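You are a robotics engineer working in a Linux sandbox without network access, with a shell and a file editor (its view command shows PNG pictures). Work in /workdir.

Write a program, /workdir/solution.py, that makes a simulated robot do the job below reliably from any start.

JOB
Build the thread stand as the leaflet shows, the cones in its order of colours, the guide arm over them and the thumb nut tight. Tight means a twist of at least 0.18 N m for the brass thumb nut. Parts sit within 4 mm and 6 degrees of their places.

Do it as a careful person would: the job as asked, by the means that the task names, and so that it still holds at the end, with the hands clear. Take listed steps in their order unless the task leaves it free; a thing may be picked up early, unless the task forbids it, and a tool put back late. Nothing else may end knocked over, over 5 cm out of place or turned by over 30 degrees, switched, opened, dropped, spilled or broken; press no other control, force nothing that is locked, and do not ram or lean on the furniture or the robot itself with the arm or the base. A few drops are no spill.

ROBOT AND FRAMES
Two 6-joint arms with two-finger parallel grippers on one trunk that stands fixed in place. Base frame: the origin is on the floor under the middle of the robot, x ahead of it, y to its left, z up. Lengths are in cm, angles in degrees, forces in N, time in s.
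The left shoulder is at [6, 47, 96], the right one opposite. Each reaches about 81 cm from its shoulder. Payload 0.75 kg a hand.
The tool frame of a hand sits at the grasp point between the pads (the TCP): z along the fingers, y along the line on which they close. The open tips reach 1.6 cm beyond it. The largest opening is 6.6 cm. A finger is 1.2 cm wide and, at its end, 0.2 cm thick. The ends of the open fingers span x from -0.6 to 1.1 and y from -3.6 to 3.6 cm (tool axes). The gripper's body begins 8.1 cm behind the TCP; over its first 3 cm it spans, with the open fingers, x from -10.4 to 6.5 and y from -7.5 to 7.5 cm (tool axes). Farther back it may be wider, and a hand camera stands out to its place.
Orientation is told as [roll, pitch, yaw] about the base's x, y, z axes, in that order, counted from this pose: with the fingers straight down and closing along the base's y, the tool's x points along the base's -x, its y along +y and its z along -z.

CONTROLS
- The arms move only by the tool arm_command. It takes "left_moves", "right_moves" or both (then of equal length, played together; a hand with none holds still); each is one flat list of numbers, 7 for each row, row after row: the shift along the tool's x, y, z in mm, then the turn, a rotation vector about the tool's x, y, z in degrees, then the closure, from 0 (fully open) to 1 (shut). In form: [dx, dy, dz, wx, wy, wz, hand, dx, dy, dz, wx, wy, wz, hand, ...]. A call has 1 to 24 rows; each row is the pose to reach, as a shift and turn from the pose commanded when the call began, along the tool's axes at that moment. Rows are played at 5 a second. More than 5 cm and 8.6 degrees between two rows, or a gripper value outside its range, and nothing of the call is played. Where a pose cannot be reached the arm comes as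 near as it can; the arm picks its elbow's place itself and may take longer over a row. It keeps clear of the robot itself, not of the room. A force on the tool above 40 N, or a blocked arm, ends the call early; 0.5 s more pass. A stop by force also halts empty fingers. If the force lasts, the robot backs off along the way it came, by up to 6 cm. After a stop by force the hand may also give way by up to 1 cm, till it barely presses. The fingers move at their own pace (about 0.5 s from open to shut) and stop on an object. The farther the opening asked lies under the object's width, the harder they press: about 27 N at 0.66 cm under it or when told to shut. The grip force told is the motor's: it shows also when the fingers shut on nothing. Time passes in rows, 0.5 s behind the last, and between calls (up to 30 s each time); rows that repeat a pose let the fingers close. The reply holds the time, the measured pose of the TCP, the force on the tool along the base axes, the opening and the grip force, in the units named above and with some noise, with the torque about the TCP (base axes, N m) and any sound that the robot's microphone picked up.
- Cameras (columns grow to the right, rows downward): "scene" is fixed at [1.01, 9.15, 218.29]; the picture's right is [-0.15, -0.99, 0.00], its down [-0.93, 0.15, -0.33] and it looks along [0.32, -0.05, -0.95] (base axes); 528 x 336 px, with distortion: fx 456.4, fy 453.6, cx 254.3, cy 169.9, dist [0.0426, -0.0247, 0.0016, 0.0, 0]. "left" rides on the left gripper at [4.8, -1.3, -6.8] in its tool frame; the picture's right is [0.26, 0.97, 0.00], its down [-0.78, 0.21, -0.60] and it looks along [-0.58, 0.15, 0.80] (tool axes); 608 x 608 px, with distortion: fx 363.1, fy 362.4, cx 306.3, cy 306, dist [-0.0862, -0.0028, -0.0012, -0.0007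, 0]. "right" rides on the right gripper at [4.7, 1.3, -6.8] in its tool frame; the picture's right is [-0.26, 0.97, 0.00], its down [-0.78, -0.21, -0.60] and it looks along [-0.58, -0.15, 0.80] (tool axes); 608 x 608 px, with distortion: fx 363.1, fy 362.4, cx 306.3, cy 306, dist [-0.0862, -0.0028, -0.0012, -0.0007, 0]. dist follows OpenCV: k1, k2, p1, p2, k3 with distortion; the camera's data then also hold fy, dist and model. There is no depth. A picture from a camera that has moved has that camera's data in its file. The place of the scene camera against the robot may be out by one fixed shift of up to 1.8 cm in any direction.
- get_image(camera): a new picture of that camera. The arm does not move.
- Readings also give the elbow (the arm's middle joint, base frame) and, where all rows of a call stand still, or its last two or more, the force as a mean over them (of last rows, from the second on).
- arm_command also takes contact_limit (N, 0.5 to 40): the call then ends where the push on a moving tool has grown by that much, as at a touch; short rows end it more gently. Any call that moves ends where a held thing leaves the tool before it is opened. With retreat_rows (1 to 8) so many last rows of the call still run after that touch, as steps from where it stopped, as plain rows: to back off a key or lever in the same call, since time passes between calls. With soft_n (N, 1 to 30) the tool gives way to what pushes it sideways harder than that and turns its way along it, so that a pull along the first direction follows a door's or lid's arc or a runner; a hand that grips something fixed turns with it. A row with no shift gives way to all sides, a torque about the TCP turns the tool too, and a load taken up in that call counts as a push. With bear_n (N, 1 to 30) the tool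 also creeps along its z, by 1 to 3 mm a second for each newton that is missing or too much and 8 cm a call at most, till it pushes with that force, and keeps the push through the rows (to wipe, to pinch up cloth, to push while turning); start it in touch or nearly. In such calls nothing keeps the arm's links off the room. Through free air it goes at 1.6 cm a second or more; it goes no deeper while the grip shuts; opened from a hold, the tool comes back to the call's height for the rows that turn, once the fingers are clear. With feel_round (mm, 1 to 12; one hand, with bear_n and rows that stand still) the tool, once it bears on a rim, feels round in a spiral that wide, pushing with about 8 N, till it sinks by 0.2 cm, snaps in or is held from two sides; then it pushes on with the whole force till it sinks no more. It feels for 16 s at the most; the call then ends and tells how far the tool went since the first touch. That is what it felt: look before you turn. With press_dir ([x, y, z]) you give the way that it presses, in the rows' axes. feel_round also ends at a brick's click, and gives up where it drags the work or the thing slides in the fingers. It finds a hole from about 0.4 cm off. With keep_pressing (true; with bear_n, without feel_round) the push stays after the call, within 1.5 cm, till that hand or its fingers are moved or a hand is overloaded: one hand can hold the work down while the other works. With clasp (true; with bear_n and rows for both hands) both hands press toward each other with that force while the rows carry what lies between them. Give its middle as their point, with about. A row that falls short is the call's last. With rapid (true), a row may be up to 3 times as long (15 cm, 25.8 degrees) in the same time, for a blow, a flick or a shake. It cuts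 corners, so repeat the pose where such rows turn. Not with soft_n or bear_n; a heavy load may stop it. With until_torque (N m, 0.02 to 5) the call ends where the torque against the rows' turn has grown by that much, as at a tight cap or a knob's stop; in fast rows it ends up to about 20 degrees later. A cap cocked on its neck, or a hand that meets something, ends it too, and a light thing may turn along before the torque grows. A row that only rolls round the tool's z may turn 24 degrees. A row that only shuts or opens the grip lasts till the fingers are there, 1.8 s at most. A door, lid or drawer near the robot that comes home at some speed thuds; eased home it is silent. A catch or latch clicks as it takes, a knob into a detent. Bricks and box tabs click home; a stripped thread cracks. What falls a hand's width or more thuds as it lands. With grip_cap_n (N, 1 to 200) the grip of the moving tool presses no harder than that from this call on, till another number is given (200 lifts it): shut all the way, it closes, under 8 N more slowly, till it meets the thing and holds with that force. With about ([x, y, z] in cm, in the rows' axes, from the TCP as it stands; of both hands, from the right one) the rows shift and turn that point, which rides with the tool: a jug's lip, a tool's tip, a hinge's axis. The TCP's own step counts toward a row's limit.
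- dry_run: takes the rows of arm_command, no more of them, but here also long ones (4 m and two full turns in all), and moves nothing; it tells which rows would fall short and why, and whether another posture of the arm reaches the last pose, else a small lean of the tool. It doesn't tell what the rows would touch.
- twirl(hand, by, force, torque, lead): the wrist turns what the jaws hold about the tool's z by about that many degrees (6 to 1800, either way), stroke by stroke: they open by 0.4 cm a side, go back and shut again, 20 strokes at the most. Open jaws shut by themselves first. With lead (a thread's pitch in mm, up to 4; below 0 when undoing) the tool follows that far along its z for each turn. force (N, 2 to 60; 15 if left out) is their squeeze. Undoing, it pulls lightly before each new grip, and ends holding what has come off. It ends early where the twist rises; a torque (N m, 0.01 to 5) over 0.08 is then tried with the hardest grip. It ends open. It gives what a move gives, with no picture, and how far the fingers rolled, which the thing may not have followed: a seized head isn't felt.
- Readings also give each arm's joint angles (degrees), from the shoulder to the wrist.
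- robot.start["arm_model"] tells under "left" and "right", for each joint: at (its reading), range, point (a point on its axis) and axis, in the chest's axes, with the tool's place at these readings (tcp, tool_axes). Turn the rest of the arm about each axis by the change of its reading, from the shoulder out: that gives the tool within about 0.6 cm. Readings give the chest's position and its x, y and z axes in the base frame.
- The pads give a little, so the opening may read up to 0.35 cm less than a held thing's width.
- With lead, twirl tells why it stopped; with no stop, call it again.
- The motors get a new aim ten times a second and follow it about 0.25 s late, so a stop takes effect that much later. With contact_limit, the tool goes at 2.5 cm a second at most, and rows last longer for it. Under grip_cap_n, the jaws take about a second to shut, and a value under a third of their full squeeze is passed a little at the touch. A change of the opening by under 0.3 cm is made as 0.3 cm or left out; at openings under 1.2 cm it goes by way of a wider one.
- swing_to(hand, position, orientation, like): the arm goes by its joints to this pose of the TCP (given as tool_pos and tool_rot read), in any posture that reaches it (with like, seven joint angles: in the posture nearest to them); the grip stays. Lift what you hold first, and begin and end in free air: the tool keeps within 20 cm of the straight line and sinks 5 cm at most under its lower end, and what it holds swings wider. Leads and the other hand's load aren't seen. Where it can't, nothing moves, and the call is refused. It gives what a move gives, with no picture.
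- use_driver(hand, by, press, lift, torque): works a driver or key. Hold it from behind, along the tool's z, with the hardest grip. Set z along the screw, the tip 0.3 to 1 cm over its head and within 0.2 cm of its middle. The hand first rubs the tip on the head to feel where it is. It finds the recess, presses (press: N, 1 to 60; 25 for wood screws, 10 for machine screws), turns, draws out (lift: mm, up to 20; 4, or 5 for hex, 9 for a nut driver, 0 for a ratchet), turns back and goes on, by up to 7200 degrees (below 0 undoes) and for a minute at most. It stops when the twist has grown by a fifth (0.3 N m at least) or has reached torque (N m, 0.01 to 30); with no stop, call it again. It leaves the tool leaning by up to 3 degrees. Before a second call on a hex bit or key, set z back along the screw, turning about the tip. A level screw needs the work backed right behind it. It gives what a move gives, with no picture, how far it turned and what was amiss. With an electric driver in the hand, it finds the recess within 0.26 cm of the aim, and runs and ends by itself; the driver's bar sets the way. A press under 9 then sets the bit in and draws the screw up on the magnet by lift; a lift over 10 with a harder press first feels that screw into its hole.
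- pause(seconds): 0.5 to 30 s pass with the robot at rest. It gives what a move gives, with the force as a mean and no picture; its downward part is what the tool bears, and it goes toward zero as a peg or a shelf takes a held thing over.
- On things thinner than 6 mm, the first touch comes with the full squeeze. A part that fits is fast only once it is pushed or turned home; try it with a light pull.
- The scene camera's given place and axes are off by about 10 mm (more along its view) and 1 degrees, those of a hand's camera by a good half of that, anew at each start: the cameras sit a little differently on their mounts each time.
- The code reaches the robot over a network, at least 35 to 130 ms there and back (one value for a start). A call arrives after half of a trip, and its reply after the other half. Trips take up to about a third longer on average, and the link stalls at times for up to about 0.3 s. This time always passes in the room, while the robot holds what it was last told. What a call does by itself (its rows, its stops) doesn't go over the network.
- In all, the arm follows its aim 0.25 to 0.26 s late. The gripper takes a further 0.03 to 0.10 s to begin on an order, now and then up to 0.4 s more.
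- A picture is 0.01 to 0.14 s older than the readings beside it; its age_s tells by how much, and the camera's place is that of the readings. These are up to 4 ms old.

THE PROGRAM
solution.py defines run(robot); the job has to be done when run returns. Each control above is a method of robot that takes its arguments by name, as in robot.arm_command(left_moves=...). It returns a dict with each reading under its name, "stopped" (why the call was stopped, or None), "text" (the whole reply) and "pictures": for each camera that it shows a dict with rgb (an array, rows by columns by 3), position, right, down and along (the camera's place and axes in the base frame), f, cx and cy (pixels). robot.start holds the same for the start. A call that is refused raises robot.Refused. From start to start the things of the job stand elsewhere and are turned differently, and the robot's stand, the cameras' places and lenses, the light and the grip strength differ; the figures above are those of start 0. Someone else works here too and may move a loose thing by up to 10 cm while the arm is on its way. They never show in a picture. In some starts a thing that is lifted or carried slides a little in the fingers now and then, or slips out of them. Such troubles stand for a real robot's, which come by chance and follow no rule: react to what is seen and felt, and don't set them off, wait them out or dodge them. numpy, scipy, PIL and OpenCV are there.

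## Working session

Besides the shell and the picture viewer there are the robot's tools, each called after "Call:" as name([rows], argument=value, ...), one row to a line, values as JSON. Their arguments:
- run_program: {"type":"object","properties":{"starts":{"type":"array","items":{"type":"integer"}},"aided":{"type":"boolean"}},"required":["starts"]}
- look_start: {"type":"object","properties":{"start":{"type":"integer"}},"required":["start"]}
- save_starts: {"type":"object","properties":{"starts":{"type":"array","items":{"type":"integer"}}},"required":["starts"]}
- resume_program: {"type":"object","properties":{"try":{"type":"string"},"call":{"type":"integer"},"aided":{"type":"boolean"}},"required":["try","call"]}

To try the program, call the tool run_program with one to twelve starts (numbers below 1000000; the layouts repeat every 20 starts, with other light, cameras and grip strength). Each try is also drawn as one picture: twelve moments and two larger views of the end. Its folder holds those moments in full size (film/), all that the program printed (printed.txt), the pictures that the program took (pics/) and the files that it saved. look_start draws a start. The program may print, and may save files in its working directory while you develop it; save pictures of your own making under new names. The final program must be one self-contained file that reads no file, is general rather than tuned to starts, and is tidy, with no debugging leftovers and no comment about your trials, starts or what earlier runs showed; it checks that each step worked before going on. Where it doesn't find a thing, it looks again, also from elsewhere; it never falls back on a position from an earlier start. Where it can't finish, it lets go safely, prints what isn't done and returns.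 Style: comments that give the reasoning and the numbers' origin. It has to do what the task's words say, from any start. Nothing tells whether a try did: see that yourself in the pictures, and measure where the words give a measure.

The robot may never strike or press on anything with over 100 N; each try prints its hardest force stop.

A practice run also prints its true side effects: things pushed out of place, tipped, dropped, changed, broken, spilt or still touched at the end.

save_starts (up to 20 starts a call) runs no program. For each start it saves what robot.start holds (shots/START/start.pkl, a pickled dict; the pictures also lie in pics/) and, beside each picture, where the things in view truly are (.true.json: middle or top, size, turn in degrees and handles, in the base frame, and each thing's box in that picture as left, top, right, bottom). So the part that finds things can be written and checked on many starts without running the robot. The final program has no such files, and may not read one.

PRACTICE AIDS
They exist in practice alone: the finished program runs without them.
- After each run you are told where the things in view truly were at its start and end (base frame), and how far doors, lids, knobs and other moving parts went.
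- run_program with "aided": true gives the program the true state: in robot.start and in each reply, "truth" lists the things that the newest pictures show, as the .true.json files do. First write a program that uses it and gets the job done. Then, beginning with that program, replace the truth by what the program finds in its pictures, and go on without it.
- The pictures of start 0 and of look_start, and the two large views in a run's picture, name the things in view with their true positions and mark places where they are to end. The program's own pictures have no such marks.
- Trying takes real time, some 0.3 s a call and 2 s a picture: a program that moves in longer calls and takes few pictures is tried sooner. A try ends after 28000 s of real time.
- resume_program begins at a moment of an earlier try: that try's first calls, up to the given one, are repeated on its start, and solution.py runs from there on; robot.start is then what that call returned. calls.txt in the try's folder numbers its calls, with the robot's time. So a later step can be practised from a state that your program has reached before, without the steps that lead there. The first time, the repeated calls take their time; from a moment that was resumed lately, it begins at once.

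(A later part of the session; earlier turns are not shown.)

```bash
cd /workdir; wc -l src/*.py; cat src/e_scene.py
```

```text
   224 src/a_geometry.py
   224 src/b_shapes.py
   217 src/c_vision.py
   196 src/d_belief.py
   408 src/e_scene.py
   200 src/f_arm.py
   178 src/g_room.py
   166 src/h_plan.py
   348 src/i_job.py
   150 src/j_nut.py
   468 src/k_build.py
  2779 total
# ---------------------------------------------------------------------------------------------
# The scene: finding things, and keeping track of them from picture to picture
# ---------------------------------------------------------------------------------------------

CELL = 0.4  # cm; the maps of the bench cover what the arms can reach in front of the robot
GRID = np.stack(np.meshgrid(np.arange(18, 86, CELL), np.arange(-66, 60, CELL), indexing="ij"), -1)
# For each kind that is found by its colour: how many there are, and the height at which it is widest.
SOUGHT = {BASE: (1, 1.0), RACK: (1, 2.2), CONE: (3, 4.0), DISH: (3, 0.5), SLEEVE: (3, 1.6),
          GUIDE: (1, 0.8), NUT: (1, 0.9)}
# How far a fitted outline may be off because the model is simpler than the thing (cm, degrees).
ROUGHNESS = {LEAFLET: spread(0.06, 0.15), CONE: spread(0.05, 0.4), RACK: spread(0.04, 0.2)}
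FINE = spread(0.015, 0.08)
IN_A_HOLE = spread(0.03, [0.6, 0.6, 1.5])  # 0.3 mm of play in a hole 3 cm deep
VIEWS = 2  # that have to agree on how a fallen part lies
FLAT = 10  # degrees; a part that leans less counts as standing


def hue_of(tones):
    """Log colours without their brightness, as directions."""
    return unit(tones - tones.mean(-1, keepdims=True) + 1e-9)


def tumbling(kind, place, shift, turn):
    """The doubt of a part that may be shifted, and turned any way about its middle."""
    lever = carried(np.eye(6), -place[:3, :3] @ kind.shape.centre)
    return lever @ spread(shift, turn) @ lever.T


def close_by(kind):
    """The distance within which a camera shows how a part lies: the thumb nut is then 50 pixels wide."""
    return 17 + 2 * kind.shape.radius


def footprint(kind, yaw, grow=0.0):
    """The kind's solids from above as a mask on the grid's cells, with its origin in the middle."""
    half = int((np.linalg.norm(kind.shape.points[:, :2], axis=1).max() + 2.5) / CELL)
    cells = np.stack(np.meshgrid(*[np.arange(-half, half + 1) * CELL] * 2, indexing="ij"), -1) @ rz(yaw)[:2, :2]
    gaps = [np.linalg.norm(np.maximum(np.abs(cells - frame[:2, 3]) - size[:2], 0), axis=2) - size[3]
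            for frame, size in kind.solids]
    return (np.min(gaps, 0) <= grow).astype(np.float32)


class Shot:
    """A picture with the arm that took it, and what it showed."""

    def __init__(self, arm, view):
        self.arm, self.view, self.fits = arm, view, {}
        self.seen, self.missed = set(), set()

    @property
    def camera(self):
        return self.arm.tool @ self.arm.camera_seat()

    def pixels(self, points):
        return self.view.lens.project(apply(inv(self.camera), points))


class Scene:
    def __init__(self, belief, arms):
        self.belief, self.arms, self.things = belief, arms, []
        self.rng = np.random.default_rng(0)
        self.bench_colour, self.leaflet_hues = {}, None
        self.bare = np.zeros(GRID.shape[:2], bool)  # cells that have been seen as bare bench
        self.corner = GRID[0, -1]  # the bench's front left one
        heights = np.ix_([arm.slot.start + 8 for arm in arms], [arm.slot.start + 8 for arm in arms])
        belief.cov[heights] += BENCH_HEIGHT_DOUBT ** 2

    def all(self, kind):
        return [thing for thing in self.things if thing.kind is kind]

    def one(self, kind):
        return max(self.all(kind), key=lambda thing: thing.sightings, default=None)

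    def count(self, kind):
        """How many things of a kind are accounted for."""
        return len(self.all(kind)) - len(self.strays(kind))

    def strays(self, kind):
        """Loose things that were gone when last looked for, or that only one picture has shown."""
        return [thing for thing in self.all(kind)
                if (thing.misses or thing.sightings < 2) and not thing.seat and not thing.holder]

    def add(self, kind, place, doubt, link=None):
        self.things.append(Thing(self.belief, kind, place, doubt, link))
        return self.things[-1]

    def unknown_solids(self):
        """What isn't modelled is given a wide berth: the wall behind the leaflet, and the gear that lies
        beyond the rack's end, which is lower than 12 cm."""
        leaflet, rack, solids = self.one(LEAFLET), self.one(RACK), []
        if leaflet:
            solids.append(cuboid(21, 60, -150, 150, 0, 100, pose(None, leaflet.place[:3, 3])))
        if rack:
            solids.append(cuboid(5, 40, -80, -19, 0, 12, pose(None, rack.place[:3, 3])))
        return solids

    def riders(self, thing):
        return [other for other in self.things if other.seat and other.seat.parent is thing]

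    def jostle(self, rod):
        """A rod that has been touched may lean by its play (0.8 degrees), and takes along what is on it."""
        link = self.belief.blank().T
        for thing in [rod] + self.riders(rod):
            link[thing.slot] = carried(np.eye(6), thing.place[:3, 3] - apply(rod.place, 1.5 * UP))
            thing.loosen(spread(0.02, [0.5, 0.5, 1.0 * bool(thing.kind.symmetry)]) * (thing is not rod))
        self.belief.cov += link @ spread(0, [0.4, 0.4, 1.5 * bool(rod.kind.symmetry)]) @ link.T

    def bed(self, rod):
        """A rod that is home has its foot in the middle of its hole's floor."""
        seat = rod.seat
        relation = held_against(rod.frame, lambda: seat.parent.frame(seat.frame))
        information = np.diag([600.0] * 3 + [0.0] * 3)  # within 0.04 cm, the play; nothing is said of its lean
        self.belief.absorb(relation, pose(rod.place[:3, :3], seat.place[:3, 3]), information, np.zeros(6))

    def screens(self, shot, but=()):
        """All that can hide a thing. Margins cover what is rough in the hands' shapes and places."""
        screens = [(thing.kind.shape, thing.world, 0.03) for thing in self.things if thing not in but]
        for arm in self.arms:
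            own = arm is shot.arm
            screens += [(shape, place, 0.08 if own else 0.35) for shape, place in arm.fingers(arm.tool)]
            screens += [] if own else [(HAND, arm.tool, 0.5)]
        return screens

    def develop(self, arm, picture):
        """Make a shot of a picture: find the bench's colour in it, and mask the fingers."""
        arm.read_picture(picture)
        shot = Shot(arm, View(picture))
        view = shot.view
        ground = ring(GRID[::4, ::4].reshape(-1, 2), 0)
        ground = ground[(ground[:, 0] > 25) & (ground[:, 0] < 60) & (np.abs(ground[:, 1]) < 35)]
        ground = ground[view.inside(shot.pixels(ground))]
        ground = ground[~hidden_by(self.screens(shot), shot.camera[:3, 3], ground)]
        if len(ground) > 30:
            colours = pick(view.rgb, shot.pixels(ground)[None])[0]
            colours = colours[(colours.min(1) > 0.75 * colours.max(1)) & (colours.min(1) > 60)]
            if len(colours) > 30:
                self.bench_colour[arm] = np.median(colours, 0)
        view.bench_colour = self.bench_colour.get(arm, view.bench_colour)
        if arm.seatings < 3 and arm.width > 6:
            arm.seatings += self.seat_camera(shot)
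            view.maps.clear()
        for shape, place in arm.fingers(arm.tool):
            for _, _, corners in shape.pieces:
                between = np.vstack([corners + s * (np.roll(corners, 4, 0) - corners) for s in (0, 0.25, 0.5)])
                cv2.fillConvexPoly(view.free, cv2.convexHull(shot.pixels(apply(place, between)).astype(np.int32)), 0)
        view.free = cv2.erode(view.free, np.ones((7, 7)))
        return shot

    def fit(self, shot, frame, shape, paint, screens, roughness):
        """Fit a shape at `frame`; gives the fit and a function that takes it into the belief."""
        relation = held_against(frame, shot.arm.camera_frame)
        place, slope = relation()
        doubt = slope @ self.belief.cov @ slope.T + roughness
        fit = Fit(shot.view, shot.camera, shape, paint, place, doubt, screens, self.rng)

        def accept(worth=1.0):
            damping = worth * np.linalg.inv(np.eye(6) + fit.information @ roughness)
            self.belief.absorb(relation, fit.place, damping @ fit.information, damping @ fit.pull)

        return fit, accept

    def seat_camera(self, shot):
        """The open fingers, in the camera's own picture, tell how it sits on the hand."""
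        shape = Shape()
        for tip, side in zip(FINGER_TIPS, (1, -1)):
            shape.loft(np.reshape(tip.pieces[0][2], (2, 4, 3)) + [0, side * shot.arm.width / 2, 0], skip=(0,))
        fit, accept = self.fit(shot, shot.arm.frame, shape, "black", [], spread(0.06, 0.4))
        shot.fits["fingers"] = fit
        if fit.support > 0.6 and fit.contrast > 0.6:
            accept()
            return True
        return False

    def fit_thing(self, shot, thing, screens):
        return self.fit(shot, thing.frame, thing.kind.shape, thing.kind.paint, screens, ROUGHNESS.get(thing.kind, FINE))

    def grant_jump(self, shots, thing, jumps):
        """Grant the least of the `jumps`, each a doubt, with which the thing fits clearly better in some picture.
        Gives the pictures with the best fit first, or none if the thing has stayed put."""
        def fits(jump):
            thing.loosen(jump)
            found = [self.fit_thing(shot, thing, self.screens(shot, [thing]))[0] for shot in shots]
            thing.loosen(-jump)
            return found

        best, granted = fits(0), None
        for jump in jumps:
            if all(fit.support > 0.6 and fit.surprise < 3 for fit in best if fit.in_view):
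                break
            wider = fits(jump)
            if any(new.support > 0.5 and (new.evidence > 1.2 * old.evidence + 1.5 or old.surprise > 4)
                   for old, new in zip(best, wider)):
                best, granted = wider, jump
        if granted is None:
            return []
        thing.loosen(granted)
        return sorted(shots, key=lambda shot: -best[shots.index(shot)].support)

    def measure(self, shot, thing, strict=False, worth=1.0):
        """Look for a thing where it is expected. A thing that is new has to show more plainly."""
        kind = thing.kind
        screens = self.screens(shot, [thing] + [stray for stray in self.strays(kind) if strict and stray.misses])
        fit, accept = self.fit_thing(shot, thing, screens)
        shot.fits[thing] = fit
        if strict:
            plain = fit.support > 0.55 and fit.contrast > (0.3 if kind is LEAFLET else 0.45) and fit.share > 0.55
            plain = plain and (kind in (BASE, LEAFLET) or self.stands_free(thing, fit.place))
        else:
            # A thing in a hand is known to be there, and the hand's shadow may take its colour away.
            vouched = fit.contrast > 0.4 or not kind.paint or (thing.holder and fit.in_view and fit.blur < 8)
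            plain = fit.support > (0.4 if vouched else 0.5)
        # A wide search finds a few edges anywhere; it has to rest on a good part of the thing, or on a close view.
        if plain and fit.surprise < 5 and (fit.blur < 8 or fit.share > 0.3 or fit.edges.weight.sum() > 35):
            accept(worth)
            shot.seen.add(thing)
            thing.sightings, thing.misses = thing.sightings + 1, 0
            if kind is CONE:
                thread = apply(thing.world, np.outer(np.arange(2, 7.5, 0.5), UP))
                thing.hue = thing.hue + self.hue_at(shot, thread, screens)
            return True
        if fit.in_view and fit.share > 0.55:
            shot.missed.add(thing)
            thing.misses += 1
        return False

    def stands_free(self, thing, place):
        """No thing can be where another one is."""
        others = Room(self, [other for other in self.things if other is thing or other.misses], surroundings=False)
        points = apply(place, thing.kind.shape.points[::3])
        return np.quantile(others.distances(np.c_[points, np.zeros(len(points))]), 0.1) > 0.05

    @staticmethod
    def hue_at(shot, points, screens):
        """The sum of the hues at those of the points that are in plain view."""
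        px = shot.pixels(points)
        plain = shot.view.inside(px) & ~hidden_by(screens, shot.camera[:3, 3], points)
        return plain @ hue_of(pick(shot.view.balanced(), px[None])[0])

    def track(self, shot):
        """Big fixed things go first: they pin the camera down, which narrows the search for the rest."""
        order = {BASE: 0, RACK: 1, LEAFLET: 3, SPINDLE: 4, MAST: 4}
        for thing in sorted(self.things, key=lambda thing: order.get(thing.kind, 2)):
            if thing.unsure and np.linalg.norm(thing.middle - shot.camera[:3, 3]) < close_by(thing.kind):
                self.review(shot, thing)
            elif not thing.holder:
                self.measure(shot, thing)

    def likeliest(self, shot, kind, place, but):
        """The best fit of a fallen part near a place. A round one is tried 45 degrees apart in every way."""
        if kind.symmetry:
            axes = [place[:3, :3] @ rot([math.pi, 0, 0])]
        else:
            axes = [tipped(heading, lean) for lean in range(0, 181, 45)
                    for heading in range(0, 360, 45 if lean % 180 else 360)]
        places = [place] + [turned_about(place, kind.shape.centre, R) for R in axes]
        screens, shift = self.screens(shot, but), 0.5 + 0.15 * kind.shape.radius
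        fits = [Fit(shot.view, shot.camera, kind.shape, kind.paint, place, tumbling(kind, place, shift, 12), screens,
                    self.rng) for place in places]
        return max(fits, key=lambda fit: fit.evidence)

    def review(self, shot, thing):
        """Take in a close view of a fallen part. If it shows the part to lie otherwise, the count begins anew."""
        fit = self.likeliest(shot, thing.kind, thing.place, [thing])
        plain = fit.support > 0.5 and fit.contrast > 0.3 and fit.share > 0.55
        if plain and (thing.unsure == VIEWS or angle(fit.place[:3, 2], thing.place[:3, 2]) > 20):
            thing.move_to(fit.place, None, tumbling(thing.kind, fit.place, 0.4, 6))
            thing.unsure = VIEWS
        if self.measure(shot, thing) and plain:
            thing.unsure -= 1
            if not thing.unsure:
                self.ground(thing)

    def ground(self, thing):
        """A part that reaches down to the bench, as near as two views can tell, lies on it."""
        lowest = pose(None, thing.kind.shape.points[thing.kind.heights(thing.place).argmin()])
        point = thing.place @ lowest
        if point[2, 3] < 0.4:
            flat = thing.lean < FLAT and not thing.kind.symmetry
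            lean = np.cross(point[:3, 2], UP) * flat
            information = np.diag([0, 0, 600, 1e5 * flat, 1e5 * flat, 0])  # within 0.04 cm and 0.2 degrees
            self.belief.absorb(lambda: thing.frame(lowest), nudged(point, np.r_[-point[2, 3] * UP, lean]), information,
                               np.zeros(6))

    def from_above(self, shot, height, image):
        """An image laid onto the level plane at a height, and where that plane is in plain view."""
        px = shot.pixels(np.dstack([GRID, np.full(GRID.shape[:2], height)]))
        return pick(image, px), pick(shot.view.free, px) * shot.view.inside(px)

    def guesses(self, shot, kind, least):
        """Poses at which a patch of the kind's colour has about its footprint (scoring up to 1), the best first."""
        height = SOUGHT[kind][1]
        paint, clear = self.from_above(shot, height, shot.view.paint(kind.paint))
        cells = np.argwhere(clear * paint > 0.2)
        known = [(thing.kind.shape, thing.world, 0.3) for thing in self.things
                 if thing.seat or thing.holder or not thing.misses]
        taken = cells[hidden_by(known, shot.camera[:3, 3], ring(GRID[tuple(cells.T)], height))]
        clear[tuple(taken.T)] = 0
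        evidence = (2 * paint - 1) * clear
        yaws = np.arange(0, kind.symmetry or 1, 6)
        scores = []
        for yaw in yaws:
            inner = footprint(kind, yaw, -0.3 * (not kind.symmetry))
            outer = footprint(kind, yaw, 2.2) - footprint(kind, yaw, 0.9)
            template = 0.6 * inner / inner.sum() - 0.4 * outer / outer.sum()
            scores.append(cv2.filter2D(evidence, -1, template, borderType=cv2.BORDER_CONSTANT))
        scores, found = np.array(scores), []
        while len(found) < SOUGHT[kind][0] + 3 and scores.max() > least:
            k, i, j = np.unravel_index(scores.argmax(), scores.shape)
            found.append(pose(rz(yaws[k]), [*GRID[i, j], 0]))
            near = np.linalg.norm(GRID - GRID[i, j], axis=2) < max(kind.shape.radius * 0.8, 2)
            scores[np.abs(wrapped(yaws - yaws[k])) < 40] *= ~near
        return found

    def discover(self, shot, kind):
        """Add the things of a kind that this picture shows and that aren't known yet."""
        fallen = [stray for stray in self.strays(kind) if stray.unsure]
        for guess in self.guesses(shot, kind, 0.2 if fallen else 0.4):
            if len(self.all(kind)) == SOUGHT[kind][0] and not set(self.strays(kind)) - shot.seen:
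                break
            camera, slope = shot.arm.camera_frame()
            ray = guess[:3, 3] - camera[:3, 3]
            if set(fallen) - shot.seen:
                # With any attitude to choose from, something fits anywhere if it shows small enough.
                if self.inland(guess[:3, 3]) > -1 and np.linalg.norm(ray) < 3 * close_by(kind):
                    fit = self.likeliest(shot, kind, guess, fallen)
                    if fit.support > 0.5:
                        self.try_out(shot, kind, fit.place, tumbling(kind, fit.place, 0.4, 6), unsure=VIEWS)
                continue
            # The guess was made through this camera, so it shares the camera's errors.
            link = carried(slope, ray)
            link[:2] -= np.outer(ray[:2] / ray[2], link[2])
            link[2:5] = 0
            link[5] *= bool(kind.symmetry)
            reach = 0.4 + 0.2 * kind.shape.radius
            self.try_out(shot, kind, guess, spread([reach, reach, 0.01], [0.1, 0.1, 5 * bool(kind.symmetry)]), link)

    def try_out(self, shot, kind, place, doubt, link=None, unsure=0):
        """Test a guess. If all of its kind are known already, it is the nearest one that went missing."""
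        trial = self.add(kind, place, doubt, link)
        trial.unsure = unsure
        found = self.measure(shot, trial, strict=True)
        if found and len(self.all(kind)) <= SOUGHT.get(kind, (1,))[0]:
            return
        self.things.remove(trial)
        shot.missed.discard(trial)
        shot.seen.discard(trial)
        if found:
            thing = min((stray for stray in self.strays(kind) if stray not in shot.seen),
                        key=lambda stray: (not stray.misses, np.linalg.norm(stray.place[:3, 3] - trial.place[:3, 3])))
            turn = wrapped(bearing(thing.place[:3, 0]) - bearing(trial.place[:3, 0]))
            thing.move_to(*trial.frame(pose(rz(turn - wrapped(turn, kind.symmetry or 360)))), np.zeros((6, 6)))
            thing.hue, thing.unsure, shot.fits[thing] = trial.hue, unsure, shot.fits[trial]
            shot.seen.add(thing)
            shot.missed.discard(thing)
            for rider in self.riders(thing):
                rider.move_to(*rider.seat.linked(), IN_A_HOLE)
        self.belief.drop_last()

    def map_bench(self, shot):
        """Note where the picture shows bare bench: grey, and neither much lighter nor darker than the rest.
        A ray that is flatter than 35 degrees may as well pass the bench and end on a grey wall."""
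        tone, clear = self.from_above(shot, 0.0, shot.view.balanced())
        steep = np.linalg.norm(GRID - shot.camera[:2, 3], axis=2) < 1.4 * shot.camera[2, 3]
        grey = (np.ptp(tone, axis=2) < 0.09) & (tone.mean(2) > -0.35) & (tone.mean(2) < 0.12)
        self.bare |= (clear > 0.9) & steep & grey
        front = np.argmax(self.bare[:, np.abs(GRID[0, :, 1]) < 30].mean(1) > 0.5)
        end = np.argmax(self.bare[front:front + 30, ::-1].mean(0) > 0.5)
        self.corner = GRID[front, -1 - end]

    def inland(self, points):
        """How far points are inside the bench's front edge and left end. To the right it runs on out of reach."""
        return ((points[..., :2] - self.corner) * [1, -1]).min(-1)

    def take_in(self, shot):
        """All that is done with any picture: track what is known, and look for what is missing."""
        self.track(shot)
        for kind, (count, _) in SOUGHT.items():
            if (kind is BASE or self.all(BASE)) and self.count(kind) < count:
                self.discover(shot, kind)
            if kind is BASE and self.all(BASE) and not self.all(LEAFLET):
                # The leaflet stands behind the base, facing the robot.
                place, link = self.one(BASE).frame(pose(None, [11, 0, 0]))
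                self.try_out(shot, LEAFLET, place, spread([2.5, 6, 0.01], [0.1, 0.1, 2.5]), link)
        if self.all(BASE):
            self.map_bench(shot)
        if self.leaflet_hues is None and self.one(LEAFLET) in shot.seen:
            self.read_leaflet(shot)

    def read_leaflet(self, shot):
        """The cones are the three big patches of colour in the drawing of the finished stand, lower left."""
        left, up = np.meshgrid(np.arange(18, 3, -0.1), np.arange(8, 1.5, -0.1))
        leaflet = self.one(LEAFLET)
        points = apply(leaflet.place @ LEAFLET_FACE, np.dstack([0 * left, left, up]))
        px = shot.pixels(points)
        if not (shot.view.inside(px).all() and pick(shot.view.free, px).min() > 0.5) or hidden_by(
                self.screens(shot, [leaflet]), shot.camera[:3, 3], points[::8, ::8].reshape(-1, 3)).any():
            return
        tone = pick(shot.view.balanced(), px)
        tone -= np.median(tone, (0, 1))  # the paper's own tint
        mask = cv2.erode((np.ptp(tone, axis=2) > 0.45).astype(np.uint8), np.ones((3, 3)))
        _, labels, stats, middles = cv2.connectedComponentsWithStats(mask)
        areas = np.r_[stats[1:, cv2.CC_STAT_AREA], 0, 0, 0, 0]
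        largest = np.argsort(-areas)[:4]
        if areas[largest[2]] > max(100, 2 * areas[largest[3]]):  # 1 square cm; a drawn cone has about 3
            patches = sorted(largest[:3] + 1, key=lambda label: middles[label, 0])
            self.leaflet_hues = [unit(hue_of(tone[labels == label]).sum(0)) for label in patches]
```

```bash
cd /workdir; cat src/k_build.py
```

```text
# ---------------------------------------------------------------------------------------------
# The job
# ---------------------------------------------------------------------------------------------

BOSSES, SOCKET = [(0, PITCH), (0, 0), (0, -PITCH)], [(SOCKET_X, 0)]
# The leaflet's steps in their order: each kind's places on the base, left to right, and its height there.
STEPS = {SPINDLE: (BOSSES, PLATE_TOP), DISH: (BOSSES, BOSS_TOP), SLEEVE: (BOSSES, BOSS_TOP + DISH_TOP),
         CONE: (BOSSES, BOSS_TOP + DISH_FLOOR), MAST: (SOCKET, PLATE_TOP), GUIDE: (SOCKET, PLATE_TOP + MAST_SHOULDER),
         NUT: (SOCKET, PLATE_TOP + STUD_TOP - NUT_COLLAR)}
SPARE_TRIES = 20  # for each step, beyond one for each part; a part that falls takes up to four
AWKWARD = 7.0  # the cost of a carry above which it pays to look for one in two stages


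class Job(Hands):
    def __init__(self, robot):
        super().__init__(robot)
        self.seats, self.tight = {}, False
        self.roomy = {}  # the places at which loose parts have been found to have room enough

    def lookouts(self):
        """Go through the lookouts that can be reached, with a picture at each."""
        for arm in self.arms:
            self.park(self.other(arm))
            for lookout in LOOKOUTS:
                if self.take_up(arm, [self.posture(arm, *lookout)]):
                    self.look(arm)
                    yield lookout

    def survey(self):
        scene = self.scene
        for arm in self.arms:
            arm.line(raised(arm.tool, max(33 - arm.tool[2, 3], 0.5)))
        for _ in self.lookouts():
            pass
        for kind in (BASE, RACK):
            if not self.find(kind):
                raise Trouble(f"the {kind.name} isn't to be seen")
        if not self.search(lambda: scene.all(LEAFLET), apply(scene.one(BASE).place, [15, 0, 10])):
            raise Trouble("the leaflet isn't to be seen")
        for kind in SOUGHT:
            self.find(kind)
        self.park(self.arms[1])
        for _ in range(4):
            if scene.leaflet_hues is None:
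                drawing = apply(scene.one(LEAFLET).place @ LEAFLET_FACE, [0, 10.5, 5])
                self.look_at(self.arms[0], [drawing], distances=(35,), anew=True)
        if scene.leaflet_hues is None:
            raise Trouble("the leaflet's colours can't be read")
        self.stock_rack()

    def stock_rack(self):
        """The rack looks the same from both ends; the mast, which towers over one of them, tells them apart."""
        rack = self.scene.one(RACK)
        arm = min(self.arms, key=lambda arm: np.linalg.norm(rack.place[:3, 3] - arm.kin.shoulder))
        for _ in range(4):
            over_ends = [apply(rack.place, [0, y, 11]) for y in (-7, 7)]
            shot = self.look_at(arm, over_ends, distances=(30,), across=rack.place[:3, 1], anew=True)
            if not shot:
                continue
            ends = [Seat(rack, pose(None, [0, way * RACK_MAST, 0]), RACK_FLOOR) for way in (1, -1)]
            screens = self.scene.screens(shot)
            supports = [self.scene.fit(shot, end.linked, MAST.shape, None, screens, IN_A_HOLE)[0].support
                        for end in ends]
            if max(supports) > 0.45 and np.ptp(supports) > 0.12:
                break
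        else:
            raise Trouble("the mast isn't to be seen in the rack")
        rack.place = rack.place @ pose(rz(180 * np.argmax(supports)))
        for kind, y in [(SPINDLE, y) for y in RACK_SPINDLES] + [(MAST, RACK_MAST)]:
            seat = Seat(rack, pose(None, [0, y, 0]), RACK_FLOOR, RACK_TOP)
            place, link = seat.linked()
            thing = self.scene.add(kind, place, IN_A_HOLE, link)
            thing.seat = seat
            self.scene.measure(shot, thing)

    def search(self, found, near=None, distances=(25, 33)):
        """Look round a point, then all over the bench, until `found()` holds."""
        arms = [] if near is None else sorted(self.arms, key=lambda arm: np.linalg.norm(near - arm.kin.shoulder))
        for arm in 2 * arms:
            if not found():
                self.look_at(arm, [near], distances=distances, dips=(40, 60), anew=True)
        lookouts = self.lookouts()
        while not found() and next(lookouts, None):
            pass
        return found()

    def find(self, kind):
        """See to it that all things of a kind are accounted for. A part that doesn't turn up may have fallen over."""
        near = next((stray.middle for stray in self.scene.strays(kind)), None)
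        found = self.search(lambda: self.scene.count(kind) == (len(STEPS[kind][0]) if kind in STEPS else 1), near)
        for stray in self.scene.strays(kind):
            stray.unsure = VIEWS * (kind in RESTS)
        return found

    def size_up(self, thing):
        """Look at a fallen part from close by until it is clear how it lies."""
        distances = close_by(thing.kind) - np.array([5, 2])
        return self.search(lambda: not thing.unsure or thing.misses > 1, thing.middle, distances) and not thing.unsure

    def occupant(self, seat):
        return next((thing for thing in self.scene.things if thing.seat is seat), None)

    def nominal(self, kind):
        """Where the parts of a kind are to end."""
        spots, height = STEPS[kind]
        return [self.scene.one(BASE).place @ pose(None, [*spot, height]) for spot in spots]

    def make_seats(self, kind):
        """Rods go into the base; all else goes onto a rod, which may lean a little."""
        base, (spots, height) = self.scene.one(BASE), STEPS[kind]
        if kind in RODS:
            entry = BOSS_TOP if kind is SPINDLE else SOCKET_TOP
            return [Seat(base, pose(None, [*spot, 0]), height, entry) for spot in spots]
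        if spots is BOSSES:
            return [Seat(self.occupant(seat), np.eye(4), height - PLATE_TOP, SPINDLE_TOP)
                    for seat in self.seats[SPINDLE]]
        mast = self.occupant(self.seats[MAST][0])
        yaw = bearing((inv(mast.place) @ base.place)[:3, 0])
        entries = (STUD_TOP, TENON_TOP) if kind is GUIDE else (STUD_TOP,)
        return [Seat(mast, pose(rz(yaw - wrapped(yaw, 90))), height - PLATE_TOP, *entries)]

    def taking(self, thing, but=(), to_come=()):
        return stances(self.arms, self.room_at(thing.seat, [thing, *but], to_come), thing.kind, thing.place, thing.seat)

    def giving(self, kind, seat, but=()):
        return stances(self.arms, self.room_at(seat, but), kind, seat.place, seat)

    @property
    def midway(self):
        """The spot in front of the base, which both hands reach well."""
        return self.scene.one(BASE).place @ pose(None, [-14, 0, 0])

    def bare_spots(self, thing, reserved=()):
        """Places on the bench where a part has 1.5 cm to spare; first those that are near midway, have 3 cm,
        and lie far enough from the edge for a part that slips there to stay on the bench."""
        stand = [(kind, place) for kind in STEPS for place in self.nominal(kind)]
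        kind, room = thing.kind, Room(self.scene, [thing], to_come=[*reserved, *stand])
        bare = cv2.morphologyEx(self.scene.bare.astype(np.uint8), cv2.MORPH_CLOSE, np.ones((5, 5)))
        on_the_bench = bare & (self.scene.inland(GRID) > 0.5)
        outline = kind.shape.points[::5] * [1, 1, 0]
        for yaw in np.arange(0, kind.symmetry or 1, 30):
            mask = footprint(kind, yaw, 1.0)
            cover = cv2.filter2D(on_the_bench.astype(np.float32), -1, mask / mask.sum(), borderType=cv2.BORDER_CONSTANT)
            options, chosen = [], []
            for cell in GRID[::3, ::3][cover[::3, ::3] > 0.97]:
                place = pose(rz(yaw), [*cell, 0])
                spare = room.distances(np.c_[apply(place, outline), np.zeros(len(outline))]).min()
                if spare > 1.5:
                    brink = max(10 - self.scene.inland(cell), 0)
                    options.append((apart(place, self.midway) - 4 * min(spare, 3) + 2 * brink, place))
            for _, place in sorted(options, key=lambda option: option[0]):
                if len(chosen) < (3 if kind.symmetry else 8) and all(apart(place, other) > 6 for other in chosen):
                    chosen.append(place)
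                    yield Seat(None, place, 0.0)

    def best_relay(self, thing, taking, giving=None, to_come=()):
        """The cheapest first stage of a carry that goes on to `giving`: its total cost, its spot and its stances."""
        room, options = Room(self.scene, [thing], to_come=to_come), [(np.inf, None, None, None)]
        for spot in self.bare_spots(thing, to_come) if taking and thing.kind not in RODS else ():
            there = stances(self.arms, room, thing.kind, spot.place)
            cost, first, second = best_carry(taking, there)
            options.append((cost + best_carry(there, giving or there)[0], spot, first, second))
        return min(options, key=lambda option: option[0])

    def stand_up(self, thing):
        """Take a lying part a stage nearer to standing, by the fewest stages; tells whether there is a way."""
        kind, room = thing.kind, Room(self.scene, [thing])
        spots = list(itertools.islice(self.bare_spots(thing), None if kind.symmetry else 4))
        here, stages = turning_stances(self.arms, room, kind, thing.place), []

        def best_stage(start):
            """The cost to the end, the stances and the place of the best stage on from some stances."""
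            carries = [(rest, *best_carry(start, there), place) for rest, place, there in stages]
            return min([(rest + cost, *stage) for rest, cost, *stage in carries], key=lambda stage: stage[0],
                       default=(np.inf, None, None, None))

        for lean in RESTS[kind] if here else ():
            level = []
            for spot, turn in itertools.product(spots, range(0, 360, 30 if lean % 180 and not kind.symmetry else 360)):
                place = turned_about(spot.place, kind.shape.centre, spot.place[:3, :3] @ tipped(turn, lean))
                place = raised(place, -kind.heights(place).min())
                if room.distances(outline_balls(kind, place)).min() > 1:
                    there = turning_stances(self.arms, room, kind, place)
                    level.append((0 if lean == RESTS[kind][0] else best_stage(there)[0], place, there))
            stages += level
            cost, taking, giving, place = best_stage(here)
            if cost < np.inf:
                self.take(thing, taking)
                self.lower(giving.arm, giving.grip.tool(place, giving.heading, giving.tilt))
                return True
        return False

    def carry(self, thing, seat, taking, giving):
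        """Take a part and put it on a seat. If it won't go on, back off and come anew, watched from elsewhere."""
        arm, across = giving.arm, None
        self.take(thing, taking)
        for last in (False, False, True):
            try:
                seen = self.put(seat, giving, across)
                break
            except Trouble as trouble:
                if last or isinstance(trouble, Slipped) or not arm.load:
                    raise
                print(f"{trouble}; trying again")
            self.back_off(arm)
            giving = self.stance_in_hand(arm, [seat])[1]
            across = rz(giving.heading)[:, 0]
        if seat.parent:
            self.verify(thing, seat, seen)

    def stance_in_hand(self, arm, seats):
        """The first of the seats that a part can be brought to as it now sits in the hand, and the stance for it."""
        thing = arm.load
        self.check_load(arm, None, 0.1, 1.5)
        tilt = math.degrees(math.atan2(-thing.place[0, 2], -thing.place[2, 2]))
        for seat in seats:
            rise = max(hover(thing.kind, arm.grip), clearing(seat))
            option = best_stance(arm, self.room_at(seat), thing.kind, arm.grip, seat.place, tilt, rise)
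            if option:
                return seat, option
        raise Trouble(f"the {arm.side} arm can't set the {thing.kind.name} down as it holds it")

    def verify(self, thing, seat, seen):
        """The part has to show on its seat, within the job's 4 mm and 6 degrees less the doubt of the sighting."""
        sightings = thing.sightings - seen
        if not seen:
            thing.loosen(spread([0.2, 0.2, 0.5], [2, 2, 0]))
        if not self.search(lambda: thing.sightings > sightings, seat.place[:3, 3]):
            self.lose(thing)
            raise Trouble(f"the {thing.kind.name} isn't on its seat")
        foot, lean = self.offset(thing, seat)
        # A rod's foot shows poorly, but within 1 cm of a hole and as low as its floor it can only be in it.
        beside = np.linalg.norm(foot[:2]) > (1.0 if thing.kind in RODS else 0.35)
        if beside or not -0.7 < foot[2] - seat.height < 0.3 or lean > 5:
            thing.seat = Seat(seat.parent, seat.frame, foot[2], *seat.entries)
            raise Trouble(f"the {thing.kind.name} doesn't sit right")
        if thing.kind in RODS:
            self.scene.bed(thing)

    def lose(self, thing):
        """A part that has fallen is somewhere on the bench, most likely under where it was."""
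        place = thing.world
        thing.move_to(pose(rz(bearing(place[:3, 0])), [*place[:2, 3], 0]), None, spread([1, 1, 0.01], [0.1, 0.1, 5]))
        thing.seat, thing.misses, thing.unsure = None, 1, VIEWS * (thing.kind in RESTS)

    def let_fall(self, arm):
        """A part that slips out right over a seat may be caught by it, which is yet to be seen."""
        thing, arm.load = arm.load, None
        self.lose(thing)
        for seat in filter(None, [arm.source, *self.seats.get(thing.kind, [])]):
            if not self.occupant(seat) and apart(seat.place, thing.place) < 1.5:
                thing.move_to(*seat.linked(), IN_A_HOLE)
                thing.seat, thing.misses, thing.unsure = seat, 1, 0

    def back_off(self, arm):
        """Straight up is free wherever the hands work: rods, holes and parts all stand upright."""
        if not arm.load:
            arm.set_opening(max(arm.width, arm.grip.width) + SLACK if arm.closure > 0.99 else arm.opening)
        for _ in range(6):
            to_things, to_other = self.room_for(arm).gaps(arm, arm.q, arm.width, loaded=True)
            if to_things < 2 and to_other > 0:
                arm.rise(2.5)

    def set_down(self, arm):
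        """Put what a hand holds back into the rack, or on the bare bench."""
        thing = arm.load
        if arm.grip in HOLDS.get(thing.kind, ()):
            return self.lay_down(arm)
        self.put(*self.stance_in_hand(arm, [arm.source] if thing.kind in RODS else self.bare_spots(thing)))

    def lay_down(self, arm):
        """The last resort for a part that can't be made out or set upright: lower it to the bench as it hangs,
        else with the fingers pointing down."""
        thing, room = arm.load, self.room_for(arm)
        down = grip_axes(bearing(self.midway[:3, 3] - arm.kin.shoulder), 10)
        for R, spot in itertools.product((arm.tool[:3, :3], down), self.bare_spots(thing)):
            hanging = pose(R) @ thing.place
            lowest = np.r_[apply(hanging, thing.kind.shape.centre)[:2], thing.kind.heights(hanging).min()]
            tool = pose(R, spot.place[:3, 3] - lowest)
            if all(allowed(arm, q) and room.gap(arm, q, arm.grip.width + SLACK, loaded=True, tips_low=True) > 0.3
                   for q in (arm.joints_for(raised(tool, height)) for height in (0, 5))):
                return self.lower(arm, tool)
        raise Trouble(f"there is no room for the {thing.kind.name} on the bench")

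    def stand_clear(self):
        for arm in self.arms:
            if arm.has_lost_load:
                self.let_fall(arm)
            self.back_off(arm)

    def empty_hands(self):
        self.stand_clear()
        for arm, get_rid in itertools.product(self.arms, (self.set_down, self.set_down, self.lay_down)):
            try:
                if arm.load:
                    get_rid(arm)
            except Trouble as trouble:
                print(trouble)
                self.stand_clear()
        if any(arm.load for arm in self.arms):
            raise Trouble("a hand can't be emptied")
        if self.part and self.part.seat and self.part.misses:
            self.verify(self.part, self.part.seat, False)

    def suits(self, thing, seat):
        """A part that hangs on a seat has to be put right there; a cone goes where the leaflet shows its colour."""
        def hangs_on(part):
            return bool(part.seat) and part.seat.parent is seat.parent and part.seat.frame is seat.frame

        if any(map(hangs_on, self.scene.all(thing.kind))):
            return hangs_on(thing)
        if thing.kind is CONE:
            return np.argmax(np.array(self.scene.leaflet_hues) @ thing.hue) == self.seats[CONE].index(seat)
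        return True

    def advance(self, kind, seats):
        """Bring one part of a kind onto one of the open seats, or a stage nearer to it."""
        scene = self.scene
        self.find(kind)
        parts = [thing for thing in scene.all(kind)
                 if thing.seat not in self.seats[kind] and thing not in scene.strays(kind)]
        parts = [thing for thing in parts if self.size_up(thing)]
        lying = [thing for thing in parts if thing.lean > FLAT and not thing.seat]
        if any(map(self.stand_up, lying)):
            return
        parts = [thing for thing in parts if thing not in lying]
        taking = {thing: self.taking(thing) for thing in parts}
        giving = {seat: self.giving(kind, seat) for seat in seats}
        carries = {(thing, seat): best_carry(taking[thing], giving[seat])
                   for thing in parts for seat in seats if self.suits(thing, seat)}
        if not carries:
            raise Trouble(f"the {kind.name} lies where no hand can stand it up" if lying else
                          f"no {kind.name} is to be found for the open seats")
        # Parts are dealt out to the seats as a whole, so that no hard pair is left over for the end.
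        deals = [[pair for pair in zip(order, seats) if pair in carries]
                 for order in itertools.permutations(parts + [None] * len(seats), len(seats))]
        deal = min(deals, key=lambda deal: sum(min(carries[pair][0], 2 * AWKWARD) - 100 for pair in deal))
        # The seat that is hardest to reach is served first, while its neighbours are low.
        hardship = {pair: carries[pair][2].cost if carries[pair][2] else -1 - (not taking[pair[0]]) for pair in deal}
        thing, seat = max(deal, key=hardship.get)
        cost, first, second = carries[thing, seat]
        if cost > AWKWARD:
            relay = self.best_relay(thing, taking[thing], giving[seat])
            if relay[0] + 1 < cost:
                return self.carry(thing, *relay[1:])
        if not first:
            return self.make_room(thing, seat)
        self.carry(thing, seat, first, second)

    @staticmethod
    def stands_loose(thing):
        return thing.kind in STEPS and not (thing.seat or thing.misses or thing.unsure) and thing.lean < FLAT

    def make_room(self, thing, seat):
        """Move a loose part that keeps the fingers from this one or its seat, else one that is in the way midway."""
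        loose = [other for other in self.scene.things if self.stands_loose(other) and other is not thing]

        def ways(*but):
            return min(len(self.taking(thing, but)), len(self.giving(thing.kind, seat, but)))

        near = sorted(loose, key=lambda other: min(apart(other.place, thing.place), apart(other.place, seat.place)))[:3]
        movers = sorted((other for other in near if ways(other) > ways()), key=ways, reverse=True)
        movers += sorted(loose, key=lambda other: apart(other.place, self.midway))[:2]
        for other in movers:
            _, spot, first, second = self.best_relay(other, self.taking(other), to_come=[(thing.kind, self.midway)])
            if spot and apart(spot.place, other.place) > 3:
                self.carry(other, spot, first, second)
                return self.look_at(first.arm, [self.midway[:3, 3]], distances=(33,), dips=(60,))
        raise Trouble(f"neither hand can get the {thing.kind.name} to its seat")

    def clear_ahead(self, kind):
        """Move away, while they can still be reached, the later parts that the growing stand would hem in."""
        order = list(STEPS)
        for thing in self.scene.things:
            judged = thing in self.roomy and apart(thing.place, self.roomy[thing]) < 1.5
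            if thing.kind in order[order.index(kind) + 1:] and self.stands_loose(thing) and not judged:
                earlier = order[:order.index(thing.kind)]
                gone = [other for other in self.scene.things if other.kind in earlier]
                standing = earlier + [thing.kind] * (STEPS[thing.kind][0] is BOSSES)
                to_come = [(k, place) for k in standing for place in self.nominal(k)]
                later = min((option.cost for option in self.taking(thing, gone, to_come).values()), default=np.inf)
                if later > 3:
                    taking = self.taking(thing)
                    relay = self.best_relay(thing, taking, to_come=to_come)
                    if not relay[1] or relay[2].cost + 1 > later:
                        continue
                    self.carry(thing, *relay[1:])
                self.roomy[thing] = thing.place

    def persist(self, done, act, tries):
        """Act until a step is done. After any trouble the hands are emptied and the bench is seen afresh."""
        upset = False
        for _ in range(tries):
            try:
                if upset:
                    self.empty_hands()
                upset = False
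                if done():
                    return
                act()
            except Trouble as trouble:
                print(trouble)
                upset = True
        if upset or not done():
            raise Trouble("too many tries have failed")

    def install(self, kind):
        seats = self.seats[kind] = self.make_seats(kind)

        def act():
            self.clear_ahead(kind)
            self.advance(kind, [seat for seat in seats if not self.occupant(seat)])

        self.persist(lambda: all(map(self.occupant, seats)), act, len(seats) + SPARE_TRIES)

    def tighten(self):
        seat = self.seats[NUT][0]
        if not self.occupant(seat):
            return self.install(NUT)
        twist = Spanner(self, self.occupant(seat)).screw_down()
        if twist < TIGHT:
            raise Trouble("the thumb nut hasn't come down tight on the guide arm")
        self.tight, seat.height = True, Spanner.HOME
        print(f"the thumb nut holds a twist of {twist:.2f} N m")

    def build(self):
        self.persist(lambda: self.scene.all(MAST), self.survey, 3)
        for kind in STEPS:
            self.install(kind)
        self.persist(lambda: self.tight, self.tighten, 5)

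    def undone(self):
        """What is missing or out of place, as last seen."""
        faults = []
        for kind, (spots, _) in STEPS.items():
            right = 0
            for seat in filter(self.occupant, self.seats.get(kind, [])):
                foot, lean = self.offset(self.occupant(seat), seat)
                turn = max(lean, abs(self.skew(self.occupant(seat))))
                right += np.linalg.norm(foot - seat.height * UP) < 0.4 and turn < 6
            if right < len(spots):
                faults.append(f"{kind.name}: {right} of {len(spots)} in place")
        return faults + ["the thumb nut isn't tight"] * (not self.tight)

    def finish(self):
        """Empty the hands, look the stand over and take the arms out of the way."""
        def look_over():
            for arm in self.arms if self.scene.all(BASE) else ():
                stand = [apply(self.scene.one(BASE).place, [2, 0, z]) for z in (3, 22)]
                self.look_at(arm, stand, distances=(36,), dips=(25, 40))
                self.park(arm)

        for action in (self.empty_hands, self.empty_hands, look_over):
            try:
                action()
            except Trouble as trouble:
                print(trouble)


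def run(robot):
    job = Job(robot)
    try:
        job.build()
    except Exception as trouble:  # whatever it was, no part may be left hanging in a hand
        print(f"giving up: {trouble}")
    job.finish()
    faults = job.undone()
    print("not done: " + "; ".join(faults) if faults else "the thread stand is built")
```

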